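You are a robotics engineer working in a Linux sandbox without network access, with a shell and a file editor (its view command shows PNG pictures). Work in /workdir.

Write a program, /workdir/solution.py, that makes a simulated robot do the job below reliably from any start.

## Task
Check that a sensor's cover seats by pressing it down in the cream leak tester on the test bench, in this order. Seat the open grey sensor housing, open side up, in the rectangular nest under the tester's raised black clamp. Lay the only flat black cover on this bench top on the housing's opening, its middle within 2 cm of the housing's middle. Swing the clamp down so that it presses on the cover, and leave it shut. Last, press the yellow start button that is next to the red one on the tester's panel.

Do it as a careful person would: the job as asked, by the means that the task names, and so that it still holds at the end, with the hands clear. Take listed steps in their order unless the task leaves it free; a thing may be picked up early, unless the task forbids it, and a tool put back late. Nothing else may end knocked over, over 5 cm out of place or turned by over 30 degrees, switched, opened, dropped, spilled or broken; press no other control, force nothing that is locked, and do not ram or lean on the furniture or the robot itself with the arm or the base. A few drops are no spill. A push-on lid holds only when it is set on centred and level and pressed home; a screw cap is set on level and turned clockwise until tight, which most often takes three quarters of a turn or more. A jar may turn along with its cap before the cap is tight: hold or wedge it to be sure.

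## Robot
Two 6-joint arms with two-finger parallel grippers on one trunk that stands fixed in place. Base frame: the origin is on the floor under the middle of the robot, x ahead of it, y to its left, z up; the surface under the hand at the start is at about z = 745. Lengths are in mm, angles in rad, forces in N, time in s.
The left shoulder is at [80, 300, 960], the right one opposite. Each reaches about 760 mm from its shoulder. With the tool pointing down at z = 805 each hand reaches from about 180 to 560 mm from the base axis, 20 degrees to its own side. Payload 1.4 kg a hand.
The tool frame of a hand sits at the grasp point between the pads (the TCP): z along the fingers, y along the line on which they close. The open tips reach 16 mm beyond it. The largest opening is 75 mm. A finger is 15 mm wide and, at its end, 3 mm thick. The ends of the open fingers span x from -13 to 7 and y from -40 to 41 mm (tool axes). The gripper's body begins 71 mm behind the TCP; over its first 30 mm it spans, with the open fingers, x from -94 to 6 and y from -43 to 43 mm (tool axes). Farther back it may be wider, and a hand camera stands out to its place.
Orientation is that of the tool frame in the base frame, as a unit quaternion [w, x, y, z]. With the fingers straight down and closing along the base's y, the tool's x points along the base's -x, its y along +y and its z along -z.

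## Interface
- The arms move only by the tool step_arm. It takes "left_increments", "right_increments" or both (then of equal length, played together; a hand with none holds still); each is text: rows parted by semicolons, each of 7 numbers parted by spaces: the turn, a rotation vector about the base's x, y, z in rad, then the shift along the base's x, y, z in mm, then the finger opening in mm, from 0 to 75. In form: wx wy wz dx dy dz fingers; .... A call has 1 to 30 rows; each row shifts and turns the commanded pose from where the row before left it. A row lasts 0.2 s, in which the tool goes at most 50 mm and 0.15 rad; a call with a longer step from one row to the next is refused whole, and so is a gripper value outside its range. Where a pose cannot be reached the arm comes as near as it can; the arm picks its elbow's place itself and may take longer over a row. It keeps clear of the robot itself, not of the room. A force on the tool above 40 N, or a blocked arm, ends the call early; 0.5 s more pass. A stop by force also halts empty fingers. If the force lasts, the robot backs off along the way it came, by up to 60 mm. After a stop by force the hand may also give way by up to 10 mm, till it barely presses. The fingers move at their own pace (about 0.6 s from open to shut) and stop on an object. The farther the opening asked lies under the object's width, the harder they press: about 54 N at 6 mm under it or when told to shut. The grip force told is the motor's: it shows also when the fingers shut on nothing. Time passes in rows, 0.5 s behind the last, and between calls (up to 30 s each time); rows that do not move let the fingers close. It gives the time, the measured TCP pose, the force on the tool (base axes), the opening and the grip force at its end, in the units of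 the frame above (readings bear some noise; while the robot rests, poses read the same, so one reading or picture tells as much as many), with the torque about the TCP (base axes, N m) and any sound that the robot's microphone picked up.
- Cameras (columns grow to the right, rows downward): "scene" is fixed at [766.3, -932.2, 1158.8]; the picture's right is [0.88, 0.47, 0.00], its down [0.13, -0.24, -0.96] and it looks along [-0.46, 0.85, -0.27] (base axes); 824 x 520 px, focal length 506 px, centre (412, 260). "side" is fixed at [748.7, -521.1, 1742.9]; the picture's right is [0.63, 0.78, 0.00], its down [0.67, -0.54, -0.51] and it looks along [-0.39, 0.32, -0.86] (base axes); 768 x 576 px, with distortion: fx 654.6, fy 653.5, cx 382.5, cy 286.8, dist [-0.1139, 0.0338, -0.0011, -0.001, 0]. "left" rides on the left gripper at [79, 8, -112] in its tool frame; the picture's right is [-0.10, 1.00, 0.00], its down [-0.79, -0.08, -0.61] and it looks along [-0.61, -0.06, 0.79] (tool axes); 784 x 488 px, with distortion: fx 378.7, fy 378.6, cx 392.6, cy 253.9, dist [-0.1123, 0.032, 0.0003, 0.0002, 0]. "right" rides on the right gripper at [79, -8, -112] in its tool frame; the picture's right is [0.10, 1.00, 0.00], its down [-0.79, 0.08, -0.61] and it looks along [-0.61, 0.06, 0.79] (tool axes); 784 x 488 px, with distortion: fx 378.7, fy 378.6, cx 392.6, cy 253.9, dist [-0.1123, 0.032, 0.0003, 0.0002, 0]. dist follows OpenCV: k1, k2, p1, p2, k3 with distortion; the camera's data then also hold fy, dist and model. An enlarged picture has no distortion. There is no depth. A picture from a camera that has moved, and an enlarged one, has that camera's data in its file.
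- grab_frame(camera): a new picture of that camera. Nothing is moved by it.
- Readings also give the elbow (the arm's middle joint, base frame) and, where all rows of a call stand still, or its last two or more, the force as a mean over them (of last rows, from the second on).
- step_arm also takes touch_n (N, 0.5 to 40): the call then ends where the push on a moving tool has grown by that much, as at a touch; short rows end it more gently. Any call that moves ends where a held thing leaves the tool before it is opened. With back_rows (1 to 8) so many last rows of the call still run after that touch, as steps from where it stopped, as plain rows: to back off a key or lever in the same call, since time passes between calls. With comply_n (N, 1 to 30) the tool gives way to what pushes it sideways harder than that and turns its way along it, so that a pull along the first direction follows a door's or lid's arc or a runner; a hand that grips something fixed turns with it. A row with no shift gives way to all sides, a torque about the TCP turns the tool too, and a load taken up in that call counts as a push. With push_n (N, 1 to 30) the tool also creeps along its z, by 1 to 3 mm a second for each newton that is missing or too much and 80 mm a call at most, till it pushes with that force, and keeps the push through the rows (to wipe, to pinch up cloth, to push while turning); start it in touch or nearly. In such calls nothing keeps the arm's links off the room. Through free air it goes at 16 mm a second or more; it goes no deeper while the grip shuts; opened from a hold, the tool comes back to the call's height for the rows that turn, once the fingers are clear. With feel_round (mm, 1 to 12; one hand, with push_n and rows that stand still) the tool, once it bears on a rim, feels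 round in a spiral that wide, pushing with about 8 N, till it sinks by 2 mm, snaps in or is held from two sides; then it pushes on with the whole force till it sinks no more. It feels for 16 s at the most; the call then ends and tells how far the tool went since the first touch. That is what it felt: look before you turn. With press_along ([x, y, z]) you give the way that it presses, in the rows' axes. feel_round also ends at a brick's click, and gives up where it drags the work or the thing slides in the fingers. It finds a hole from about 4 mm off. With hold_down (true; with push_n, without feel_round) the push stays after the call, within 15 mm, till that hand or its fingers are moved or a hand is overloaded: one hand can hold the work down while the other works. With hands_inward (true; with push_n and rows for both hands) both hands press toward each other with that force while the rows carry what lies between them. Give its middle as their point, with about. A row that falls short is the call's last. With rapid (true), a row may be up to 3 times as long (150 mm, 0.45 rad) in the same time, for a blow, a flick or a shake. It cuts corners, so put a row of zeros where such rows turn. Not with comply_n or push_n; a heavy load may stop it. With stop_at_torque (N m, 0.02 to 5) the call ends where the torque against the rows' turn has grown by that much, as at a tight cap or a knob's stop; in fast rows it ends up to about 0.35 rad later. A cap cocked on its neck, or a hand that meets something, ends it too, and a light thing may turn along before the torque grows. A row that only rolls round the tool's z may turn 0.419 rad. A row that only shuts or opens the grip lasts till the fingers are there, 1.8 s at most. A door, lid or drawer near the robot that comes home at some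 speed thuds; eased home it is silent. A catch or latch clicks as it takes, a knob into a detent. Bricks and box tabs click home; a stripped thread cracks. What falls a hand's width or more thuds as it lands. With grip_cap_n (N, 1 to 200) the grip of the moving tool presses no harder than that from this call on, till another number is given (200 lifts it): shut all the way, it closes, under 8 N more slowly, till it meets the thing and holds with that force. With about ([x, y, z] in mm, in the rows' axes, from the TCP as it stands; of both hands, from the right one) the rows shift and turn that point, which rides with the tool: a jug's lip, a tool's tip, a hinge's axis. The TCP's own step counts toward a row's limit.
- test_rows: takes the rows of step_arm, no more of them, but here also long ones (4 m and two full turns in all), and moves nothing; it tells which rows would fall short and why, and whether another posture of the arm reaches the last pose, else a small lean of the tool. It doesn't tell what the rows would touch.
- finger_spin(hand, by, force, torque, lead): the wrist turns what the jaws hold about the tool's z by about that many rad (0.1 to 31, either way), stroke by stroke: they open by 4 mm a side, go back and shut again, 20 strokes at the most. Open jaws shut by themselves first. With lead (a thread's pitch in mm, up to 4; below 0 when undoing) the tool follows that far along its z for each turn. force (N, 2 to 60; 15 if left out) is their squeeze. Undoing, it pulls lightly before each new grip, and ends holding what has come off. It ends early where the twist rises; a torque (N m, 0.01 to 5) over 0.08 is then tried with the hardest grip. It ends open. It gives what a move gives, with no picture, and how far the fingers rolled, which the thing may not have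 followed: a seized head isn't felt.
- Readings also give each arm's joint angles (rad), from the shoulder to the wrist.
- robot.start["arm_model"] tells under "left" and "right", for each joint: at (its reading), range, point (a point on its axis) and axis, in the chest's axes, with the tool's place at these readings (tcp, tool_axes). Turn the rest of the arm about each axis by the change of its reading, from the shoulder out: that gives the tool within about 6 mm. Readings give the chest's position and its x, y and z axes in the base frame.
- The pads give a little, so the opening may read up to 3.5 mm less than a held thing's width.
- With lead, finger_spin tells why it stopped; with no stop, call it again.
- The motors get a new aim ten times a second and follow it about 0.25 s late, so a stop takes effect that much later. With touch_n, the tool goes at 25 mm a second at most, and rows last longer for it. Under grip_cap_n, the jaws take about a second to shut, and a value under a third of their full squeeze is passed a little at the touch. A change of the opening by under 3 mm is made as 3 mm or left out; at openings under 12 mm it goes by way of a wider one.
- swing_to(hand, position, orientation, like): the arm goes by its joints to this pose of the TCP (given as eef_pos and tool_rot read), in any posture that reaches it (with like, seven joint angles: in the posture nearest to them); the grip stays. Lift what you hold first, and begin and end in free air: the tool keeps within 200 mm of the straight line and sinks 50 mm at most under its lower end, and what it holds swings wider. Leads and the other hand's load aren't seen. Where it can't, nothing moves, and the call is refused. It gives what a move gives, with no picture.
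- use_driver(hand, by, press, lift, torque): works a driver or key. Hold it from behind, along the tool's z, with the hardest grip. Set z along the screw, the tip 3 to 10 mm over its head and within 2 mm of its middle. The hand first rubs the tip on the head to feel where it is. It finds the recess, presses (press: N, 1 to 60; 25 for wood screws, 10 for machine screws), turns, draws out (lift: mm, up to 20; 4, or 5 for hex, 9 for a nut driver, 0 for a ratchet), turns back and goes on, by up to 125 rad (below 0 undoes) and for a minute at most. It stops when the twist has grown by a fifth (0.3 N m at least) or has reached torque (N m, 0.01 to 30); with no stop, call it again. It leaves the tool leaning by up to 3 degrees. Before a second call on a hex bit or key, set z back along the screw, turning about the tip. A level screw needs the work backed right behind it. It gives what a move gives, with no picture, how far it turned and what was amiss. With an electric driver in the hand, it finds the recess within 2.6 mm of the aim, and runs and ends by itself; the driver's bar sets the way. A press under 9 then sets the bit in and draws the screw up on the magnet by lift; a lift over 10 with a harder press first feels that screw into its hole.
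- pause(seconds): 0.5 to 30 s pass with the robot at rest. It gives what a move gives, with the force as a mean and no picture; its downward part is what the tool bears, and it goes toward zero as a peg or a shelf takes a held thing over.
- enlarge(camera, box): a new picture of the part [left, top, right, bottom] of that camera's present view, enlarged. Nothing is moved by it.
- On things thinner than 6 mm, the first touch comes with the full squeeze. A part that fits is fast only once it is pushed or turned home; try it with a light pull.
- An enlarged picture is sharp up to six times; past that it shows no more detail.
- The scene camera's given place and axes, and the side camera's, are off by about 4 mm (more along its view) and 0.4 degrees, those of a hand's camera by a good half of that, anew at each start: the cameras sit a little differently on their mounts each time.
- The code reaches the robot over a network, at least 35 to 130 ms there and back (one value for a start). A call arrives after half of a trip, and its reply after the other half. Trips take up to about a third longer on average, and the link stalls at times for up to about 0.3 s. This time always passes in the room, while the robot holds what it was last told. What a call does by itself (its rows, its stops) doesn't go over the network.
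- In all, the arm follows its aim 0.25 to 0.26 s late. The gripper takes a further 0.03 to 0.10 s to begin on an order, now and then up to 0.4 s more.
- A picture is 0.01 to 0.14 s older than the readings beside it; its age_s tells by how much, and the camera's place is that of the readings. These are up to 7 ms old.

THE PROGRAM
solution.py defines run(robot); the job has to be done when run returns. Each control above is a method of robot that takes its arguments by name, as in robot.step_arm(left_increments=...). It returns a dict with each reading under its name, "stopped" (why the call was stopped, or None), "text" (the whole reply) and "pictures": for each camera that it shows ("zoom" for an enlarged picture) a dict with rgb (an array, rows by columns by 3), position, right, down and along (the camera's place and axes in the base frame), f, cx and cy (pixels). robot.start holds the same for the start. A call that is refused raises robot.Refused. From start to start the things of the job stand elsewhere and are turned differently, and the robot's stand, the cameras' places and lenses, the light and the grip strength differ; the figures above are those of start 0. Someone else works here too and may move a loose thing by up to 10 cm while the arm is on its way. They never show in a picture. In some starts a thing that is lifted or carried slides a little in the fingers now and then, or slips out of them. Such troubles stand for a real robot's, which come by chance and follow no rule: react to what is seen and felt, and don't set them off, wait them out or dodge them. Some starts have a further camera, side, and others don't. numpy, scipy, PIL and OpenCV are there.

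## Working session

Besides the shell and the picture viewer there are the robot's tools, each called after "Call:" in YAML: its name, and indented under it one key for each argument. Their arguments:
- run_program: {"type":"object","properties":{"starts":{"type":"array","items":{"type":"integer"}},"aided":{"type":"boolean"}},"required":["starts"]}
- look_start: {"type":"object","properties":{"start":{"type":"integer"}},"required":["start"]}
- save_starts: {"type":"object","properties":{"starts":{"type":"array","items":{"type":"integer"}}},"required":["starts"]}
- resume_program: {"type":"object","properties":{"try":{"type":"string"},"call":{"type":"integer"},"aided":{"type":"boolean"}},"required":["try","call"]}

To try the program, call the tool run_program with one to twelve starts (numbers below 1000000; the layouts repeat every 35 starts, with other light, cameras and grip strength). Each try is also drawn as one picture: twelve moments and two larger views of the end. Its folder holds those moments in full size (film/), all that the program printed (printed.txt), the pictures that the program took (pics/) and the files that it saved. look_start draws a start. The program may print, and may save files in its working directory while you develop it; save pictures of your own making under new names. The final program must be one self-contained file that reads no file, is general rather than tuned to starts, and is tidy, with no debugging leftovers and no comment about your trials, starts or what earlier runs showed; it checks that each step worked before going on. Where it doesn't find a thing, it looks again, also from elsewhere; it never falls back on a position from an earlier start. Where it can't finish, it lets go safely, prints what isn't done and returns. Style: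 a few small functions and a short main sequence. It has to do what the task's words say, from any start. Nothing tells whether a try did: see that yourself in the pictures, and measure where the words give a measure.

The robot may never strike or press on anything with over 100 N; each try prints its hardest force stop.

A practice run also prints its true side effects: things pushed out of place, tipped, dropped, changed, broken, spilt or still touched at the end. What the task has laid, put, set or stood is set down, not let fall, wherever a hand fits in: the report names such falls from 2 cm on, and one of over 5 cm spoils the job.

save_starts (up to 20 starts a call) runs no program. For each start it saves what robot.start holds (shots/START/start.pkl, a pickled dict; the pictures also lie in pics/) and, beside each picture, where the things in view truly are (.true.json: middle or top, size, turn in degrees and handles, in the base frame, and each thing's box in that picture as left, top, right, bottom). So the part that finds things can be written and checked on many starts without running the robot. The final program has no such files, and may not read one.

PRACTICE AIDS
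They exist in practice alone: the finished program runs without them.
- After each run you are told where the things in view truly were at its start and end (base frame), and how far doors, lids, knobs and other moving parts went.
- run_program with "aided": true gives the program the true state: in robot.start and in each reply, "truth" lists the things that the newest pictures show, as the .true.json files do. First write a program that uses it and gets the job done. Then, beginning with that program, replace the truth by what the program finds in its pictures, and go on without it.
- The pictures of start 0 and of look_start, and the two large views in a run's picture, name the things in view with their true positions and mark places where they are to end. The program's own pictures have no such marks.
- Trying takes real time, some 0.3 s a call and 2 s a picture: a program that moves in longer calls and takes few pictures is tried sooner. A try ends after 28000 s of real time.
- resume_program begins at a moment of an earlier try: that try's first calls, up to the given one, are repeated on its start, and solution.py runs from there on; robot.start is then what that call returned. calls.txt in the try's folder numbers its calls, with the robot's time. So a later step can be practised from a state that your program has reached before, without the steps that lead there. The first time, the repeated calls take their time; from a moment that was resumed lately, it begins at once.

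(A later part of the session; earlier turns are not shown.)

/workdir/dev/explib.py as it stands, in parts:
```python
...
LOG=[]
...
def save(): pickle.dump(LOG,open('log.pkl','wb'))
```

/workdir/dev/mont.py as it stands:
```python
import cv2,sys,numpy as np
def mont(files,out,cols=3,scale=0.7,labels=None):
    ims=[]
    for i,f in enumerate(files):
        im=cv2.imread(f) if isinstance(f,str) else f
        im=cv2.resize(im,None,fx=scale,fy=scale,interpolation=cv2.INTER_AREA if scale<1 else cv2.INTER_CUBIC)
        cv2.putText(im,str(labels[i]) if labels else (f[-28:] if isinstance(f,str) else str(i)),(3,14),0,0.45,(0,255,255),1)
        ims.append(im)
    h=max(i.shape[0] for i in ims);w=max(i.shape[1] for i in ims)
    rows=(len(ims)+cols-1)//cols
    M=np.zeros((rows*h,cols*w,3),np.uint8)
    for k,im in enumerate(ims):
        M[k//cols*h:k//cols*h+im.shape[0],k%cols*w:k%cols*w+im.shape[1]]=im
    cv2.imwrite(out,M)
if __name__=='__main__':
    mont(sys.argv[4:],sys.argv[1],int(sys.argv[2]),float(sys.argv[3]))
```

Call:
run_program:
  starts: [4]
  aided: true

```text
start 4: the program ran to its end; ended at 47 s after 54 calls; force stops 0; side effects: none; picture: runs/004_start4/film.png
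truly, at the start (base frame, mm): sensor housing middle [374.0, -85.0, 756.0], turned -156.0 degrees; leak tester nest top [540.0, -200.0, 775.0], turned -90.0 degrees; cover middle [393.0, -364.0, 746.0], turned -22.0 degrees; leak tester clamp middle [613.0, -200.0, 900.0], turned to 85.0 degrees (shut 0.0, open 85.0); leak tester start button middle [723.0, -235.0, 995.0], slid to -0.0 (shut 0.0, open 5.0); pin press power switch middle [458.0, 265.0, 787.0], turned to 0.0 degrees (shut 0.0, open 90.0); pin press right start button middle [515.0, 250.0, 822.0], slid to -0.0 (shut 0.0, open 5.0); pin press left start button middle [515.0, 470.0, 822.0], slid to -0.0 (shut 0.0, open 5.0); pin press ram middle [594.0, 345.0, 989.0], slid to -0.0 (shut 0.0, open 68.0); connector pin row middle [594.0, 141.0, 774.0], slid to 0.0 (shut 0.0, open 6.0); capacitor middle [636.0, 162.0, 909.0], turned -89.0 degrees; capacitor middle [636.0, 118.0, 909.0], turned -88.0 degrees; capacitor middle [682.0, 162.0, 909.0], turned -88.0 degrees; parts bin middle [649.0, 141.0, 795.0], turned -90.0 degrees; leak tester power switch middle [718.0, -395.0, 990.0], turned to 90.0 degrees (shut 0.0, open 90.0); parts bin middle [705.0, 141.0, 936.0], turned -90.0 degrees
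truly, at the end (base frame, mm): sensor housing middle [374.0, -85.0, 756.0], turned -156.0 degrees; leak tester nest top [540.0, -200.0, 775.0], turned -90.0 degrees; cover middle [393.0, -364.0, 746.0], turned -22.0 degrees; leak tester clamp middle [613.0, -200.0, 900.0], turned to 85.0 degrees (shut 0.0, open 85.0); leak tester start button middle [723.0, -235.0, 995.0], slid to -0.0 (shut 0.0, open 5.0); pin press power switch middle [458.0, 265.0, 787.0], turned to 0.0 degrees (shut 0.0, open 90.0); pin press right start button middle [515.0, 250.0, 822.0], slid to -0.0 (shut 0.0, open 5.0); pin press left start button middle [515.0, 470.0, 822.0], slid to -0.0 (shut 0.0, open 5.0); pin press ram middle [594.0, 345.0, 989.0], slid to -0.0 (shut 0.0, open 68.0); leak tester power switch middle [718.0, -395.0, 990.0], turned to 90.0 degrees (shut 0.0, open 90.0); heat sink middle [645.0, 9.0, 900.0], turned -88.0 degrees; capacitor middle [636.0, 162.0, 909.0], turned -89.0 degrees; parts bin middle [705.0, 9.0, 936.0], turned -90.0 degrees; heat sink middle [704.0, 8.0, 900.0], turned -90.0 degrees; capacitor middle [636.0, 118.0, 909.0], turned -88.0 degrees; capacitor middle [682.0, 162.0, 909.0], turned -88.0 degrees
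truly, parts that move: leak tester clamp turns from 0 (shut) to 85 (open) degrees: 85 at the start, 85 to 85 on the way, 85 at the end; leak tester start button slides from 0 (shut) to 5 (open) mm: -0 at the start, -0 to -0 on the way, -0 at the end; pin press power switch turns from 0 (shut) to 90 (open) degrees: 0 at the start, 0 to 0 on the way, 0 at the end; pin press right start button slides from 0 (shut) to 5 (open) mm: -0 at the start, -0 to -0 on the way, -0 at the end; pin press left start button slides from 0 (shut) to 5 (open) mm: -0 at the start, -0 to -0 on the way, -0 at the end; pin press ram slides from 0 (shut) to 68 (open) mm: -0 at the start, -0 to -0 on the way, -0 at the end; connector pin row slides from 0 (shut) to 6 (open) mm: 0 at the start, 0 to 0 on the way, 0 at the end; leak tester power switch turns from 0 (shut) to 90 (open) degrees: 90 at the start, 90 to 90 on the way, 90 at the end
0.0], 'yaw': -90.0, 'tilt': 0, 'foot_top_z': [886.0, 986.0]}], 'pictures': {}}
clock: 25.1
left_eef_pos: [397.8, 297.6, 885.8]
left_tool_rot: [0.003, 0.005, 1.0, -0.003]
left_ft_force: [0.8, -0.1, 0.2]
left_mean force: [-0.18, -0.05, -0.11]
left_moment: [0.0, -0.01, -0.02]
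left_gripper_width: 75.0
left_grasp_force: 0.0
left_joint angles: [0.005, 0.464, 0.0, 1.627, 1.045, 1.564, -0.005]
left_elbow: [197.9, 298.9, 1195.8]
right_eef_pos: [398.2, -299.8, 884.3]
right_tool_rot: [0.0, 0.0, 1.0, 0.003]
right_ft_force: [3.5, 0.0, 0.9]
right_mean force: [3.14, 0.27, 0.42]
right_moment: [-0.01, 0.02, 0.01]
right_gripper_width: 75.0
right_grasp_force: 0.0
right_joint angles: [-0.002, 0.473, 0.0, 1.621, 1.047, 1.566, -0.002]
right_elbow: [200.1, -299.9, 1194.9]
chest position: [0.2, 0.1, 959.9]
chest axes: [[1.0, 0.0, 0.0], [0.0, 1.0, 0.0], [0.0, 0.0, 1.0]]
A t 26.6 p [ 377.5 -201.2  893.9] eul [ 0.3  0.6 -0.1] F [1.6, 0.0, -2.3] w 75.0 0.1 q [0.267, 0.443, 0.0, 1.627, 1.08, 1.569, 0.262] stop None []
B t 29.9 p [ 431.2 -201.5  906.5] eul [89.1 -0.7  0.1] F [-5.0, -1.8, -0.3] w 75.0 0.0 q [0.36, 0.508, 0.0, 1.475, 1.154, 1.557, -1.196] stop None []
C t 31.1 p [ 431.  -198.3  855.8] eul [90.1 -0.5 -0.8] F [-2.5, -1.1, 1.6] w 75.0 0.2 q [0.374, 0.553, 0.0, 1.618, 0.956, 1.567, -1.199] stop None []
D t 34.7 p [ 400.9 -198.3  890.3] eul [1.1 0.8 0.6] F [4.8, 1.5, -1.0] w 75.0 0.1 q [0.255, 0.538, 0.0, 1.501, 1.114, 1.557, 0.236] stop None []
E t 38.2 p [ 428.4 -199.   900.5] eul [-90.   -0.4  -0.2] F [5.9, 0.5, 1.2] w 75.0 0.0 q [0.155, 0.426, 0.0, 1.623, 1.1, 1.576, 1.726] stop None []
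F t 39.4 p [ 430.3 -200.9  857.8] eul [-90.5   0.    1.1] F [0.6, 1.4, 2.8] w 75.0 0.1 q [0.15, 0.461, 0.0, 1.751, 0.913, 1.574, 1.728] stop None []
G t 43.0 p [ 396.7 -200.3  890.6] eul [-0.6  0.7 -0.8] F [-1.7, -1.4, -2.3] w 75.0 0.1 q [0.258, 0.524, 0.0, 1.522, 1.112, 1.581, 0.271] stop None []
H t 44.8 p [ 479.5 -201.5  995.7] eul [  0.6 -29.   -0.2] F [-4.9, -1.1, -4.0] w 75.0 0.1 q [0.257, 0.321, 0.0, 1.421, 0.908, 1.693, 0.216] stop None []
I t 46.5 p [ 564.4 -215.5 1025.2] eul [ -0.4 -61.    0.5] F [-0.9, 0.5, -0.4] w 75.0 0.0 q [0.218, 0.213, 0.0, 1.747, 0.127, 1.759, 0.11] stop None []
2.34 times; it has an f, cx and cy of its own {'position': array([ 428.6, -223.5, 1009.3]), 'right': array([-0.0471,  0.9956, -0.0806]), 'down': array([-0.1546,  0.0725,  0.9853]), 'along': array([0.9869, 0.0589, 0.1505]), 'f': 885.2, 'cx': 498.7, 'cy': 377.2, 'age_s': 0.033, 'rgb': (488, 784, 3)}
```

```bash
cd /workdir; ls runs/004_start4 runs/004_start4/pics; cut -c1-260 runs/004_start4/printed.txt | grep -v '^left_' | head -75; head -5 runs/004_start4/calls.txt | cut -c1-200
python3 - <<'E'
import pickle,sys,cv2
sys.path.insert(0,'dev')
from mont import mont
L=pickle.load(open('runs/004_start4/log.pkl','rb'))
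ims=[l['reply']['pictures'][l['cam']]['rgb'][:,:,::-1].copy() for l in L]
mont(ims[1:],'dev/m1.png',3,0.75,[l['tag']+l['cam'] for l in L][1:])
E
```

```text
runs/004_start4:
calls.txt
film
film.png
log.pkl
pics
printed.txt
solution.py

runs/004_start4/pics:
000_left.json
000_left.png
000_right.json
000_right.png
000_scene.json
000_scene.png
000_side.json
000_side.png
002_right.json
002_right.png
037_right.json
037_right.png
040_right.json
040_right.png
042_right.json
042_right.png
043_scene.json
043_scene.png
044_side.json
044_side.png
046_right.json
046_right.png
049_right.json
049_right.png
051_right.json
051_right.png
052_scene.json
052_scene.png
053_side.json
053_side.png
055_right.json
055_right.png
058_right.json
058_right.png
060_right.json
060_right.png
061_zoom.json
061_zoom.png
zero t 0.8 p [ 397.8 -300.9  884.8] eul [-0.  -0.2  0.3] F [-0.6, -0.6, 0.0] w 75.0 0.1 q [-0.005, 0.466, 0.0, 1.628, 1.042, 1.566, -0.005] stop None []
clock: 0.8
right_eef_pos: [397.8, -300.9, 884.8]
right_tool_rot: [0.002, 0.0, 1.0, 0.003]
right_ft_force: [-0.6, -0.6, 0.0]
right_mean force: [-0.17, -0.28, -0.25]
right_moment: [0.01, -0.02, 0.01]
right_gripper_width: 75.0
right_grasp_force: 0.1
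right_joint angles: [-0.005, 0.466, 0.0, 1.628, 1.042, 1.566, -0.005]
right_elbow: [199.0, -300.9, 1196.0]
right joints allow a turn about the tool's z of: [2.094, -2.094]
chest position: [0.2, 0.1, 959.9]
chest axes: [[1.0, 0.0, 0.0], [0.0, 1.0, 0.0], [0.0, 0.0, 1.0]]
dict_keys(['stopped', 'text', 'clock', 'left_eef_pos', 'left_tool_rot', 'left_ft_force', 'left_mean force', 'left_moment', 'left_gripper_width', 'left_grasp_force', 'left_joint angles', 'left_elbow', 'right_eef_pos', 'right_tool_rot', 'right_ft_force', 'right_
taken
dict_keys(['stopped', 'text', 'taken', 'truth', 'pictures'])
zero t 1.8 p [ 397.8 -300.9  884.8] eul [-0.  -0.2  0.3] F [-0.6, -0.5, -0.4] w 75.0 0.0 q [-0.005, 0.466, 0.0, 1.628, 1.042, 1.566, -0.005] stop None []
zero t 2.6 p [ 397.8 -300.9  884.8] eul [-0.  -0.2  0.3] F [-0.1, 0.9, -0.3] w 75.0 0.0 q [-0.005, 0.466, 0.0, 1.628, 1.042, 1.566, -0.005] stop None []
zero t 3.5 p [ 397.8 -300.9  884.8] eul [-0.  -0.2  0.3] F [0.7, 0.3, -0.8] w 75.0 0.0 q [-0.005, 0.466, 0.0, 1.628, 1.042, 1.566, -0.005] stop None []
y+1 t 4.3 p [ 397.8 -300.5  884.8] eul [ 0.1 -0.2  0.3] F [-0.4, -0.6, -0.4] w 75.0 0.1 q [-0.003, 0.466, 0.0, 1.628, 1.042, 1.566, -0.005] stop None []
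y+1 t 5.1 p [ 398.  -299.7  884.7] eul [ 0.1 -0.2  0.3] F [-0.9, -0.6, 0.3] w 75.0 0.2 q [-0.002, 0.466, 0.0, 1.628, 1.042, 1.566, -0.003] stop None []
y+1 t 5.9 p [ 398.  -298.8  884.7] eul [ 0.2 -0.2  0.3] F [-0.4, -0.5, 0.4] w 75.0 0.0 q [0.0, 0.466, 0.0, 1.628, 1.042, 1.566, -0.002] stop None []
y+1 t 6.8 p [ 397.8 -298.1  884.7] eul [ 0.2 -0.2  0.3] F [0.6, -0.1, 0.2] w 75.0 0.0 q [0.003, 0.466, 0.0, 1.628, 1.042, 1.566, 0.0] stop None []
y-1 t 7.6 p [ 397.5 -298.6  884.9] eul [ 0.1 -0.2  0.3] F [1.1, -0.5, 0.2] w 75.0 0.0 q [0.002, 0.466, 0.0, 1.628, 1.044, 1.566, 0.0] stop None []
y-1 t 8.4 p [ 397.6 -298.8  884.8] eul [ 0.1 -0.2  0.3] F [0.3, 0.2, -0.5] w 75.0 0.0 q [0.002, 0.466, 0.0, 1.628, 1.044, 1.566, 0.0] stop None []
y-1 t 9.3 p [ 397.5 -299.6  884.6] eul [-0.  -0.2  0.3] F [-3.7, 0.6, -0.3] w 75.0 0.0 q [-0.002, 0.466, 0.0, 1.628, 1.044, 1.566, -0.002] stop None []
y-1 t 10.1 p [ 397.5 -299.9  884.7] eul [-0.1 -0.2  0.3] F [-0.3, 1.3, -0.7] w 75.0 0.0 q [-0.003, 0.466, 0.0, 1.628, 1.044, 1.566, -0.002] stop None []
x+2 t 10.9 p [ 397.7 -299.7  884.8] eul [-0.1 -0.2  0.3] F [-3.7, -0.3, -1.1] w 75.0 0.1 q [-0.002, 0.466, 0.0, 1.628, 1.044, 1.566, -0.002] stop None []
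x+2 t 11.8 p [ 401.4 -299.7  886.5] eul [-0.  -0.6  0.3] F [-6.1, 0.0, 0.2] w 75.0 0.1 q [-0.002, 0.469, 0.0, 1.614, 1.047, 1.566, -0.002] stop None []
x+2 t 12.6 p [ 403.4 -299.8  886.1] eul [-0.1 -0.6  0.3] F [-7.1, 1.1, -1.0] w 75.0 0.1 q [-0.002, 0.48, 0.0, 1.602, 1.051, 1.566, -0.002] stop None []
x+2 t 13.4 p [ 405.1 -300.2  886.4] eul [-0.1 -0.5  0.3] F [-4.3, 0.0, 0.1] w 75.0 0.0 q [-0.003, 0.487, 0.0, 1.59, 1.056, 1.566, -0.002] stop None []
x-2 t 14.2 p [ 405.4 -300.3  886.4] eul [-0.1 -0.6  0.3] F [2.2, 1.1, 1.0] w 75.0 0.1 q [-0.003, 0.485, 0.0, 1.59, 1.054, 1.566, -0.002] stop None []
x-2 t 15.1 p [ 402.5 -300.1  884.6] eul [-0.  -0.1  0.2] F [1.6, 0.5, 0.5] w 75.0 0.0 q [-0.003, 0.485, 0.0, 1.6, 1.054, 1.566, -0.002] stop None []
x-2 t 15.9 p [ 399.5 -300.2  882.4] eul [0.  0.3 0.3] F [3.9, 0.4, 0.1] w 75.0 0.1 q [-0.003, 0.485, 0.0, 1.613, 1.051, 1.566, -0.002] stop None []
x-2 t 16.7 p [ 397.8 -299.8  882.3] eul [0.  0.5 0.3] F [6.5, 0.6, 0.7] w 75.0 0.1 q [-0.003, 0.48, 0.0, 1.62, 1.049, 1.566, -0.002] stop None []
z+2 t 17.6 p [ 396.9 -299.9  882.5] eul [0.  0.5 0.3] F [2.9, 0.8, -1.3] w 75.0 0.1 q [-0.002, 0.478, 0.0, 1.623, 1.049, 1.566, -0.002] stop None []
z+2 t 18.4 p [ 396.6 -300.2  883.7] eul [0.  0.3 0.3] F [0.9, 1.3, -1.2] w 75.0 0.0 q [-0.003, 0.475, 0.0, 1.623, 1.052, 1.566, -0.002] stop None []
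z+2 t 19.2 p [ 395.2 -299.8  884.6] eul [0.  0.8 0.2] F [1.7, -0.5, -1.5] w 75.0 0.2 q [-0.002, 0.473, 0.0, 1.623, 1.059, 1.566, -0.002] stop None []
z+2 t 20.1 p [ 395.  -299.9  885.7] eul [0.  0.9 0.2] F [-1.1, 1.2, -3.0] w 75.0 0.1 q [-0.002, 0.473, 0.0, 1.62, 1.065, 1.566, -0.002] stop None []
z-2 t 20.9 p [ 395.4 -300.1  885.6] eul [0.  0.8 0.2] F [2.4, -0.5, -1.8] w 75.0 0.1 q [-0.003, 0.473, 0.0, 1.62, 1.063, 1.566, -0.002] stop None []
z-2 t 21.7 p [ 395.7 -299.6  885.1] eul [0.  0.6 0.3] F [1.3, 0.1, -0.8] w 75.0 0.0 q [-0.002, 0.473, 0.0, 1.62, 1.059, 1.566, -0.002] stop None []
z-2 t 22.6 p [ 397.1 -299.7  884.7] eul [0.  0.3 0.3] F [0.8, 0.8, 0.0] w 75.0 0.0 q [-0.002, 0.473, 0.0, 1.62, 1.056, 1.566, -0.002] stop None []
z-2 t 23.4 p [ 398.3 -299.8  884.3] eul [0.  0.  0.3] F [3.1, 0.1, 0.6] w 75.0 0.1 q [-0.002, 0.473, 0.0, 1.621, 1.047, 1.566, -0.002] stop None []
{'stopped': None, 'text': 'right hand would fall short: row 2 (row 2: joint 4 at its end (1 is at the shoulder); short by 206.0 mm and 0.0 rad; no clear posture reaches the last pose from here)', 'right hand would fall short': 'row 2 (row 2: joint 4 at its end
clock: 25.1
right_eef_pos: [398.2, -299.8, 884.3]
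right_tool_rot: [0.0, 0.0, 1.0, 0.003]
right_ft_force: [3.5, 0.0, 0.9]
right_mean force: [3.14, 0.27, 0.42]
right_moment: [-0.01, 0.02, 0.01]
right_gripper_width: 75.0
right_grasp_force: 0.0
right_joint angles: [-0.002, 0.473, 0.0, 1.621, 1.047, 1.566, -0.002]
right_elbow: [200.1, -299.9, 1194.9]
chest position: [0.2, 0.1, 959.9]
chest axes: [[1.0, 0.0, 0.0], [0.0, 1.0, 0.0], [0.0, 0.0, 1.0]]
A t 26.6 p [ 377.5 -201.2  893.9] eul [ 0.3  0.6 -0.1] F [1.6, 0.0, -2.3] w 75.0 0.1 q [0.267, 0.443, 0.0, 1.627, 1.08, 1.569, 0.262] stop None []
B t 29.9 p [ 431.2 -201.5  906.5] eul [89.1 -0.7  0.1] F [-5.0, -1.8, -0.3] w 75.0 0.0 q [0.36, 0.508, 0.0, 1.475, 1.154, 1.557, -1.196] stop None []
C t 31.1 p [ 431.  -198.3  855.8] eul [90.1 -0.5 -0.8] F [-2.5, -1.1, 1.6] w 75.0 0.2 q [0.374, 0.553, 0.0, 1.618, 0.956, 1.567, -1.199] stop None []
D t 34.7 p [ 400.9 -198.3  890.3] eul [1.1 0.8 0.6] F [4.8, 1.5, -1.0] w 75.0 0.1 q [0.255, 0.538, 0.0, 1.501, 1.114, 1.557, 0.236] stop None []
E t 38.2 p [ 428.4 -199.   900.5] eul [-90.   -0.4  -0.2] F [5.9, 0.5, 1.2] w 75.0 0.0 q [0.155, 0.426, 0.0, 1.623, 1.1, 1.576, 1.726] stop None []
F t 39.4 p [ 430.3 -200.9  857.8] eul [-90.5   0.    1.1] F [0.6, 1.4, 2.8] w 75.0 0.1 q [0.15, 0.461, 0.0, 1.751, 0.913, 1.574, 1.728] stop None []
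G t 43.0 p [ 396.7 -200.3  890.6] eul [-0.6  0.7 -0.8] F [-1.7, -1.4, -2.3] w 75.0 0.1 q [0.258, 0.524, 0.0, 1.522, 1.112, 1.581, 0.271] stop None []
H t 44.8 p [ 479.5 -201.5  995.7] eul [  0.6 -29.   -0.2] F [-4.9, -1.1, -4.0] w 75.0 0.1 q [0.257, 0.321, 0.0, 1.421, 0.908, 1.693, 0.216] stop None []
I t 46.5 p [ 564.4 -215.5 1025.2] eul [ -0.4 -61.    0.5] F [-0.9, 0.5, -0.4] w 75.0 0.0 q [0.218, 0.213, 0.0, 1.747, 0.127, 1.759, 0.11] stop None []
2.34 times; it has an f, cx and cy of its own {'position': array([ 428.6, -223.5, 1009.3]), 'right': array([-0.0471,  0.9956, -0.0806]), 'down': array([-0.1546,  0.0725,  0.9853]), 'along': array([0.9869, 0.0589, 0.1505]), 'f': 885.2, 'cx': 498.7, 'cy': 377.2,
1 0.8 s step_arm
2 0.9 s grab_frame
3 1.8 s step_arm
4 2.6 s step_arm
5 3.5 s step_arm
```

View /workdir/dev/m1.png

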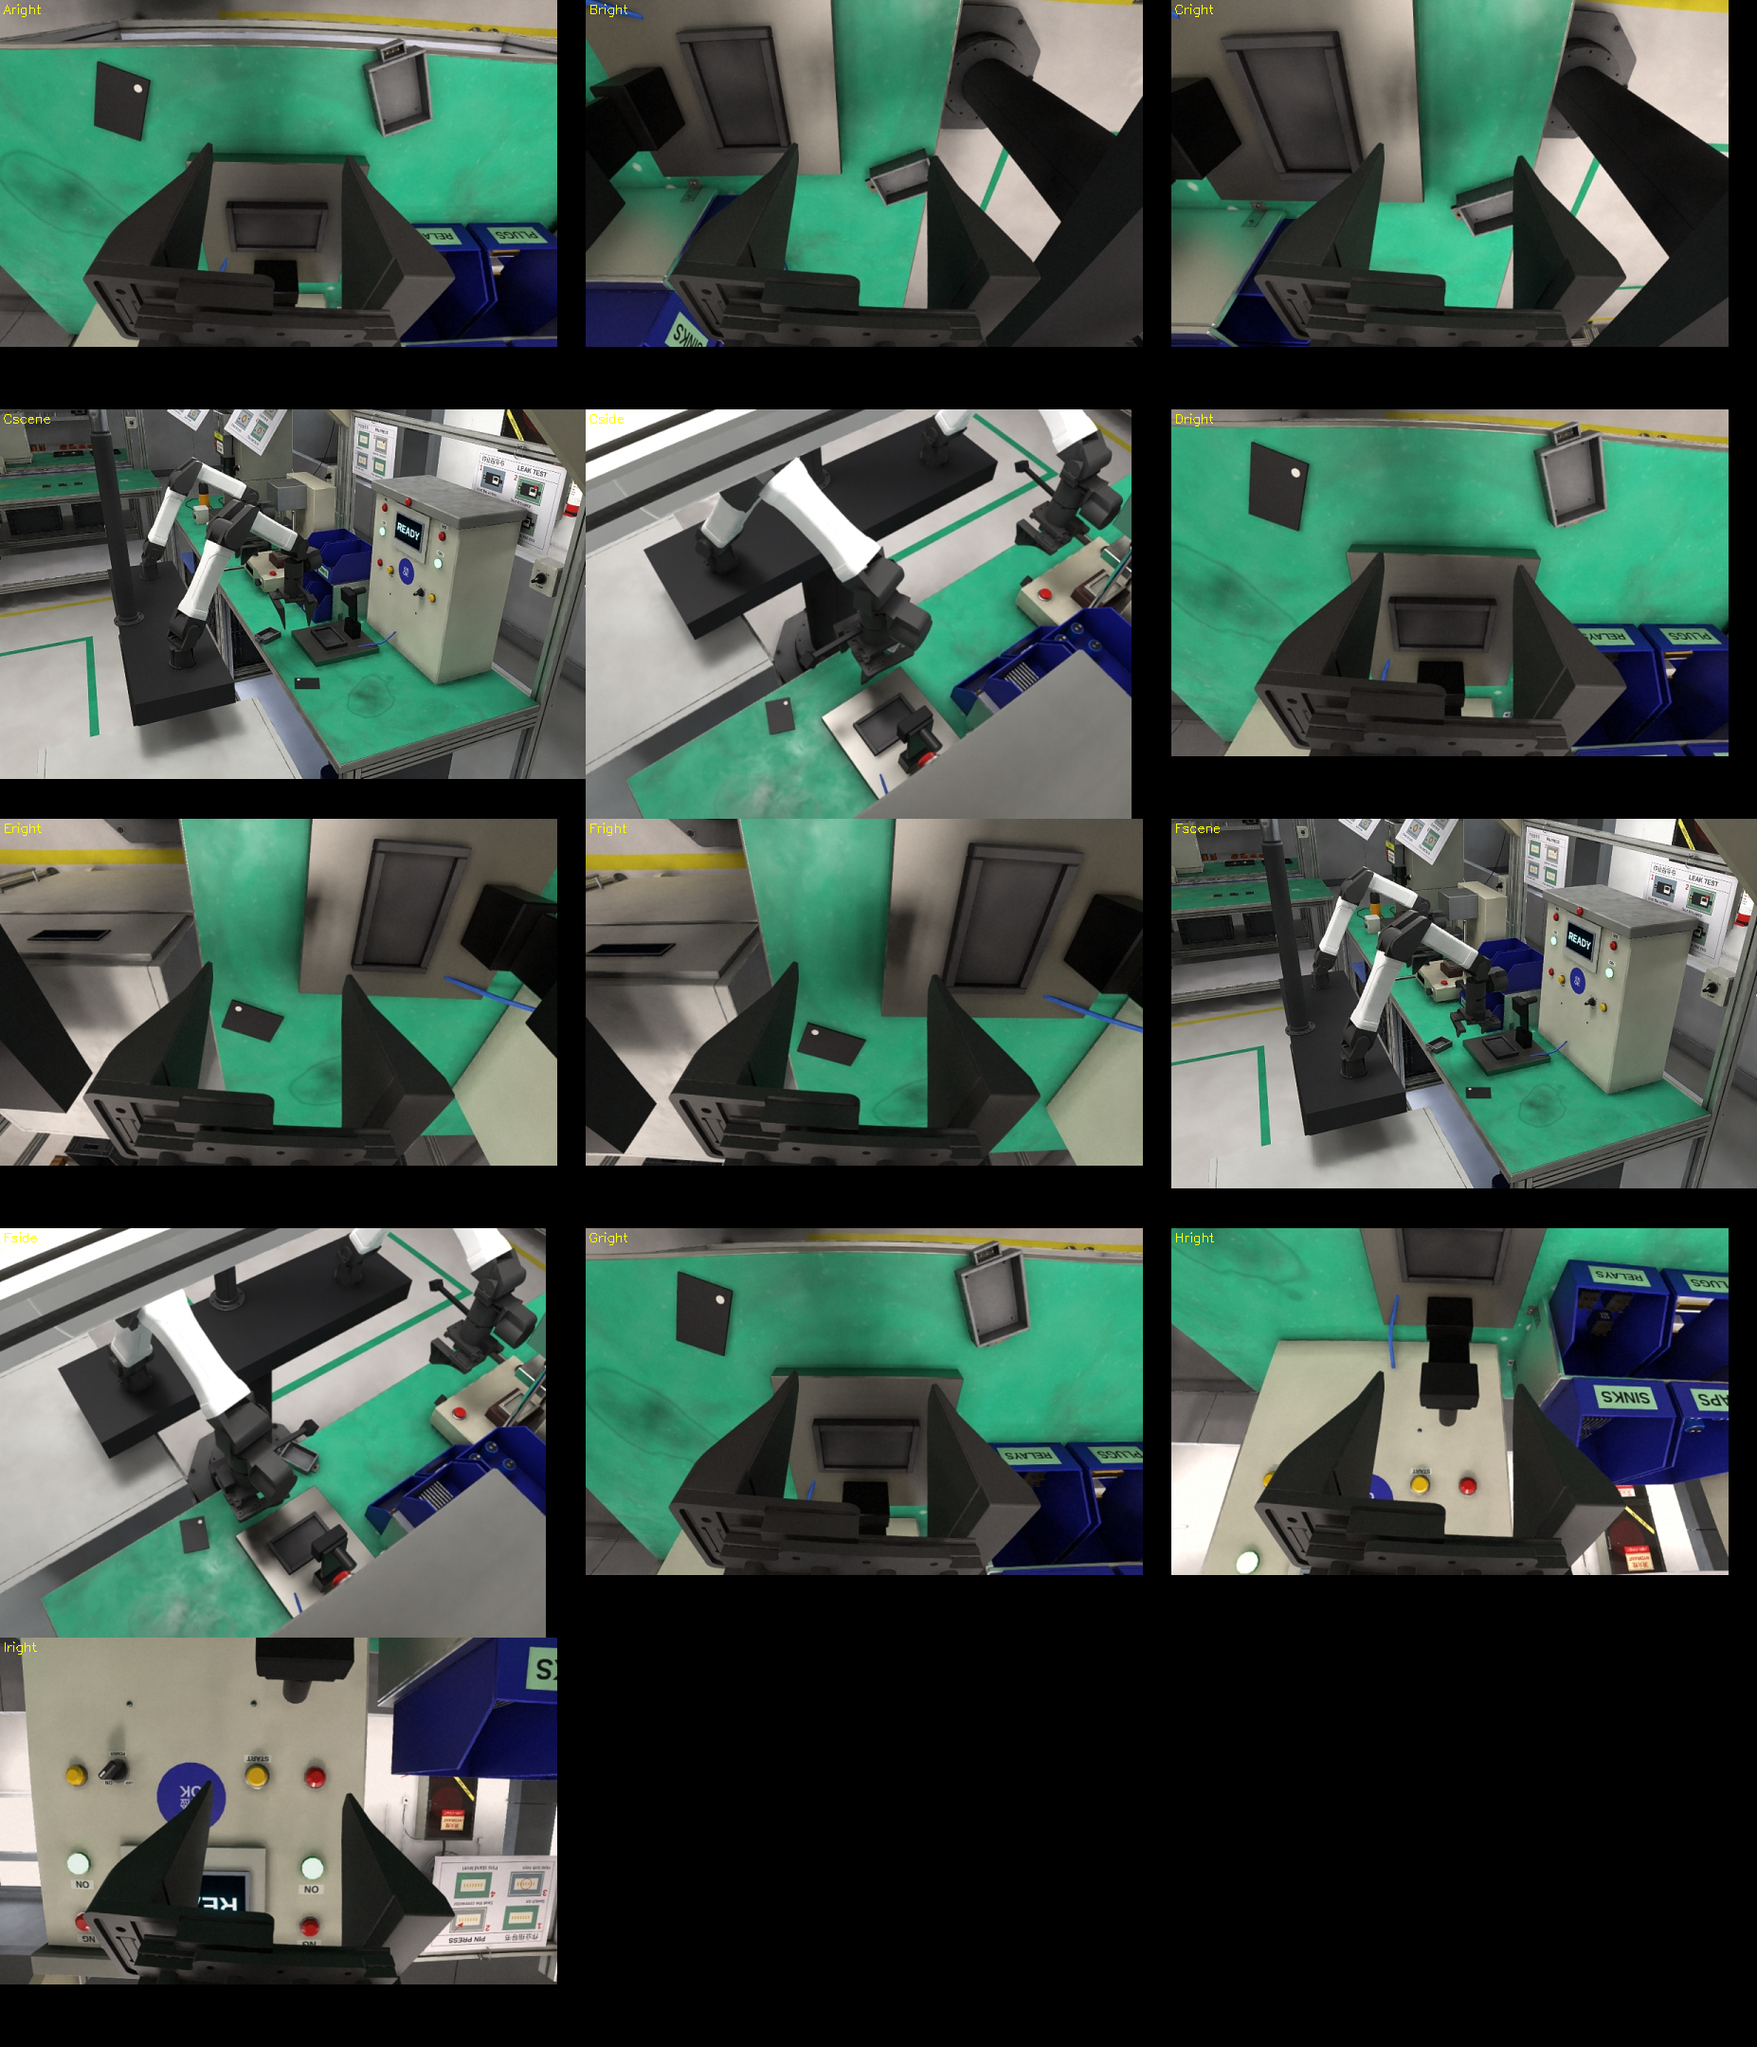

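```bash
cd /workdir; cat dev/explib.py > solution.py; cat >> solution.py <<'E'
def proj(c,P):
    d=np.array(P,float)-c['position']; z=d@c['along']
    return c['cx']+c['f']*(d@c['right'])/z, c['cy']+c['f']*(d@c['down'])/z, z
def zoom(robot,cam,P,r,tag):
    c=robot.start['pictures'][cam]; u,v,z=proj(c,P); H,W=c['rgb'].shape[:2]
    h=c['f']*r/z; w=h*W/H
    if not(0<u<W and 0<v<H): return
    box=[int(max(0,u-w)),int(max(0,v-h)),int(min(W,u+w)),int(min(H,v+h))]
    rep=robot.enlarge(camera=cam,box=box)
    LOG.append(dict(tag=tag,cam='zoom',reply=rep))
def run(robot):
    T={t['name']:t for t in robot.start['truth']}
    N=np.array(T['leak tester nest']['top'])
    for cam in ['scene','side']:
        zoom(robot,cam,N+[20,0,50],130,cam+'fix')
        zoom(robot,cam,T['sensor housing']['centre'],50,cam+'h')
    zoom(robot,'scene',np.array(robot.start['right_eef_pos'])+[0,0,100],150,'gr')
    zoom(robot,'scene',np.array(robot.start['left_eef_pos'])+[0,0,100],150,'gl')
    LOG.append(dict(tag='truth',truth=T,start={k:v for k,v in robot.start.items() if k!='pictures'}))
    save()
E
```

```text
(no output)
```

Call:
run_program:
  starts: [8,5]
  aided: true

```text
start 8: the program ran to its end; ended at 1 s after 6 calls; force stops 0; side effects: none; picture: runs/005_start8/film.png
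truly, at the start (base frame, mm): sensor housing middle [502.0, 86.0, 756.0], turned -132.0 degrees; leak tester nest top [540.0, -100.0, 775.0], turned -90.0 degrees; cover middle [378.0, -219.0, 746.0], turned -112.0 degrees; leak tester clamp middle [613.0, -100.0, 900.0], turned to 85.0 degrees (shut 0.0, open 85.0); leak tester start button middle [723.0, -135.0, 995.0], slid to -0.0 (shut 0.0, open 5.0); pin press power switch middle [458.0, 365.0, 787.0], turned to 0.0 degrees (shut 0.0, open 90.0); pin press right start button middle [515.0, 350.0, 822.0], slid to -0.0 (shut 0.0, open 5.0); capacitor middle [636.0, 262.0, 909.0], turned -89.0 degrees; connector pin row middle [609.0, 241.0, 774.0], slid to 0.0 (shut 0.0, open 6.0); connector middle [609.0, 241.0, 759.0], turned -88.0 degrees; pin press ram middle [594.0, 445.0, 989.0], slid to -0.0 (shut 0.0, open 68.0); connector pin row middle [665.0, 240.0, 774.0], slid to 0.0 (shut 0.0, open 6.0); pin press left start button middle [515.0, 570.0, 822.0], slid to -0.0 (shut 0.0, open 5.0); parts bin middle [664.0, 241.0, 795.0], turned -90.0 degrees; connector middle [665.0, 240.0, 759.0], turned -88.0 degrees; relay middle [615.0, 132.0, 765.0], turned -92.0 degrees
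truly, at the end (base frame, mm): sensor housing middle [502.0, 86.0, 756.0], turned -132.0 degrees; leak tester nest top [540.0, -100.0, 775.0], turned -90.0 degrees; cover middle [378.0, -219.0, 746.0], turned -112.0 degrees; leak tester clamp middle [613.0, -100.0, 900.0], turned to 85.0 degrees (shut 0.0, open 85.0); leak tester start button middle [723.0, -135.0, 995.0], slid to -0.0 (shut 0.0, open 5.0); pin press power switch middle [458.0, 365.0, 787.0], turned to 0.0 degrees (shut 0.0, open 90.0); pin press right start button middle [515.0, 350.0, 822.0], slid to -0.0 (shut 0.0, open 5.0); capacitor middle [636.0, 262.0, 909.0], turned -89.0 degrees; connector pin row middle [609.0, 241.0, 774.0], slid to 0.0 (shut 0.0, open 6.0); connector middle [609.0, 241.0, 759.0], turned -88.0 degrees; pin press ram middle [594.0, 445.0, 989.0], slid to -0.0 (shut 0.0, open 68.0); connector pin row middle [665.0, 240.0, 774.0], slid to 0.0 (shut 0.0, open 6.0); pin press left start button middle [515.0, 570.0, 822.0], slid to -0.0 (shut 0.0, open 5.0); parts bin middle [664.0, 241.0, 795.0], turned -90.0 degrees; connector middle [665.0, 240.0, 759.0], turned -88.0 degrees; relay middle [615.0, 132.0, 765.0], turned -92.0 degrees
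truly, parts that move: leak tester clamp turns from 0 (shut) to 85 (open) degrees: 85 at the start, 85 to 85 on the way, 85 at the end; leak tester start button slides from 0 (shut) to 5 (open) mm: -0 at the start, -0 to -0 on the way, -0 at the end; pin press power switch turns from 0 (shut) to 90 (open) degrees: 0 at the start, 0 to 0 on the way, 0 at the end; pin press right start button slides from 0 (shut) to 5 (open) mm: -0 at the start, -0 to -0 on the way, -0 at the end; connector pin row slides from 0 (shut) to 6 (open) mm: 0 at the start, 0 to 0 on the way, 0 at the end; pin press ram slides from 0 (shut) to 68 (open) mm: -0 at the start, -0 to -0 on the way, -0 at the end; pin press left start button slides from 0 (shut) to 5 (open) mm: -0 at the start, -0 to -0 on the way, -0 at the end

start 5: the program ran to its end; ended at 1 s after 6 calls; force stops 0; side effects: none; picture: runs/005_start5/film.png
truly, at the start (base frame, mm): sensor housing middle [435.0, 132.0, 756.0], turned -100.0 degrees; leak tester nest top [540.0, -150.0, 775.0], turned -90.0 degrees; cover middle [441.0, -317.0, 746.0], turned -152.0 degrees; leak tester clamp middle [613.0, -150.0, 900.0], turned to 85.0 degrees (shut 0.0, open 85.0); leak tester start button middle [723.0, -185.0, 995.0], slid to -0.0 (shut 0.0, open 5.0); pin press power switch middle [458.0, 315.0, 787.0], turned to 0.0 degrees (shut 0.0, open 90.0); pin press right start button middle [515.0, 300.0, 822.0], slid to -0.0 (shut 0.0, open 5.0); pin press ram middle [594.0, 395.0, 989.0], slid to -0.0 (shut 0.0, open 68.0); capacitor middle [636.0, 212.0, 909.0], turned -89.0 degrees; pin press left start button middle [515.0, 520.0, 822.0], slid to -0.0 (shut 0.0, open 5.0); connector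 pin row middle [603.0, 191.0, 774.0], slid to 0.0 (shut 0.0, open 6.0); connector middle [603.0, 191.0, 759.0], turned -88.0 degrees; capacitor middle [636.0, 168.0, 909.0], turned -88.0 degrees; connector pin row middle [659.0, 190.0, 774.0], slid to 0.0 (shut 0.0, open 6.0); parts bin middle [658.0, 191.0, 795.0], turned -90.0 degrees; connector middle [659.0, 190.0, 759.0], turned -88.0 degrees
truly, at the end (base frame, mm): sensor housing middle [435.0, 132.0, 756.0], turned -100.0 degrees; leak tester nest top [540.0, -150.0, 775.0], turned -90.0 degrees; cover middle [441.0, -317.0, 746.0], turned -152.0 degrees; leak tester clamp middle [613.0, -150.0, 900.0], turned to 85.0 degrees (shut 0.0, open 85.0); leak tester start button middle [723.0, -185.0, 995.0], slid to -0.0 (shut 0.0, open 5.0); pin press power switch middle [458.0, 315.0, 787.0], turned to 0.0 degrees (shut 0.0, open 90.0); pin press right start button middle [515.0, 300.0, 822.0], slid to -0.0 (shut 0.0, open 5.0); pin press ram middle [594.0, 395.0, 989.0], slid to -0.0 (shut 0.0, open 68.0); capacitor middle [636.0, 212.0, 909.0], turned -89.0 degrees; pin press left start button middle [515.0, 520.0, 822.0], slid to -0.0 (shut 0.0, open 5.0); connector pin row middle [603.0, 191.0, 774.0], slid to 0.0 (shut 0.0, open 6.0); connector middle [603.0, 191.0, 759.0], turned -88.0 degrees; capacitor middle [636.0, 168.0, 909.0], turned -88.0 degrees; capacitor middle [682.0, 212.0, 909.0], turned -88.0 degrees; connector pin row middle [659.0, 190.0, 774.0], slid to 0.0 (shut 0.0, open 6.0); parts bin middle [658.0, 191.0, 795.0], turned -90.0 degrees
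truly, parts that move: leak tester clamp turns from 0 (shut) to 85 (open) degrees: 85 at the start, 85 to 85 on the way, 85 at the end; leak tester start button slides from 0 (shut) to 5 (open) mm: -0 at the start, -0 to -0 on the way, -0 at the end; pin press power switch turns from 0 (shut) to 90 (open) degrees: 0 at the start, 0 to 0 on the way, 0 at the end; pin press right start button slides from 0 (shut) to 5 (open) mm: -0 at the start, -0 to -0 on the way, -0 at the end; pin press ram slides from 0 (shut) to 68 (open) mm: -0 at the start, -0 to -0 on the way, -0 at the end; pin press left start button slides from 0 (shut) to 5 (open) mm: -0 at the start, -0 to -0 on the way, -0 at the end; connector pin row slides from 0 (shut) to 6 (open) mm: 0 at the start, 0 to 0 on the way, 0 at the end
```

```bash
cd /workdir; cat > dev/geo.py <<'E'
import numpy as np, cv2, pickle
def K(c): return np.array([[c['f'],0,c['cx']],[0,c.get('fy',c['f']),c['cy']],[0,0,1.]])
def D(c): return np.array(c.get('dist',np.zeros(5)),float)
def Rc(c):
    R=np.array([c['right'],c['down'],c['along']]).T
    u,s,vt=np.linalg.svd(R); return u@vt
def proj(c,P):
    P=np.atleast_2d(np.array(P,float)); d=(P-c['position'])@Rc(c)
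    return cv2.projectPoints(d,np.zeros(3),np.zeros(3),K(c),D(c))[0][:,0]
def ray(c,uv):
    n=cv2.undistortPoints(np.array(uv,float).reshape(-1,1,2),K(c),D(c))[:,0]
    return np.c_[n,np.ones(len(n))]@Rc(c).T
def onz(c,uv,z,ax=2):
    r=ray(c,uv); return c['position']+r*((z-c['position'][ax])/r[:,ax])[:,None]
def box(x,y,z):
    V=np.array([[a,b,c] for a in x for b in y for c in z],float)
    return [(V[i],V[j]) for i in range(8) for j in range(i+1,8) if bin(i^j).count('1')==1]
def draw(im,c,segs,col=(0,0,255),k=1):
    for a,b in segs:
        P=np.linspace(a,b,12)
        if ((P-c['position'])@c['along']).min()<5: continue
        uv=(proj(c,P)+0.5)*k-0.5
        if np.abs(uv).max()>1e4: continue
        cv2.polylines(im,[np.round(uv*16).astype(np.int32)],False,col,1,cv2.LINE_AA,4)
E
python3 - <<'E'
import pickle,sys,cv2
sys.path.insert(0,'dev')
from mont import mont
ims=[];lab=[]
for s in (8,5):
    L=pickle.load(open(f'runs/005_start{s}/log.pkl','rb'))
    for l in L[:-1]:
        if (s,l['tag']) in [(8,'scenefix'),(8,'sceneh'),(8,'gr'),(5,'sceneh'),(5,'gl'),(5,'scenefix')]:
            ims.append(l['reply']['pictures']['zoom']['rgb'][:,:,::-1].copy()); lab.append(f"{s}{l['tag']}"); print(lab[-1],ims[-1].shape)
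mont(ims,'dev/m1.png',2,1.0,lab)
E
```

```text
8scenefix (520, 824, 3)
8sceneh (520, 824, 3)
8gr (520, 824, 3)
5scenefix (520, 824, 3)
5sceneh (520, 824, 3)
5gl (520, 824, 3)
```

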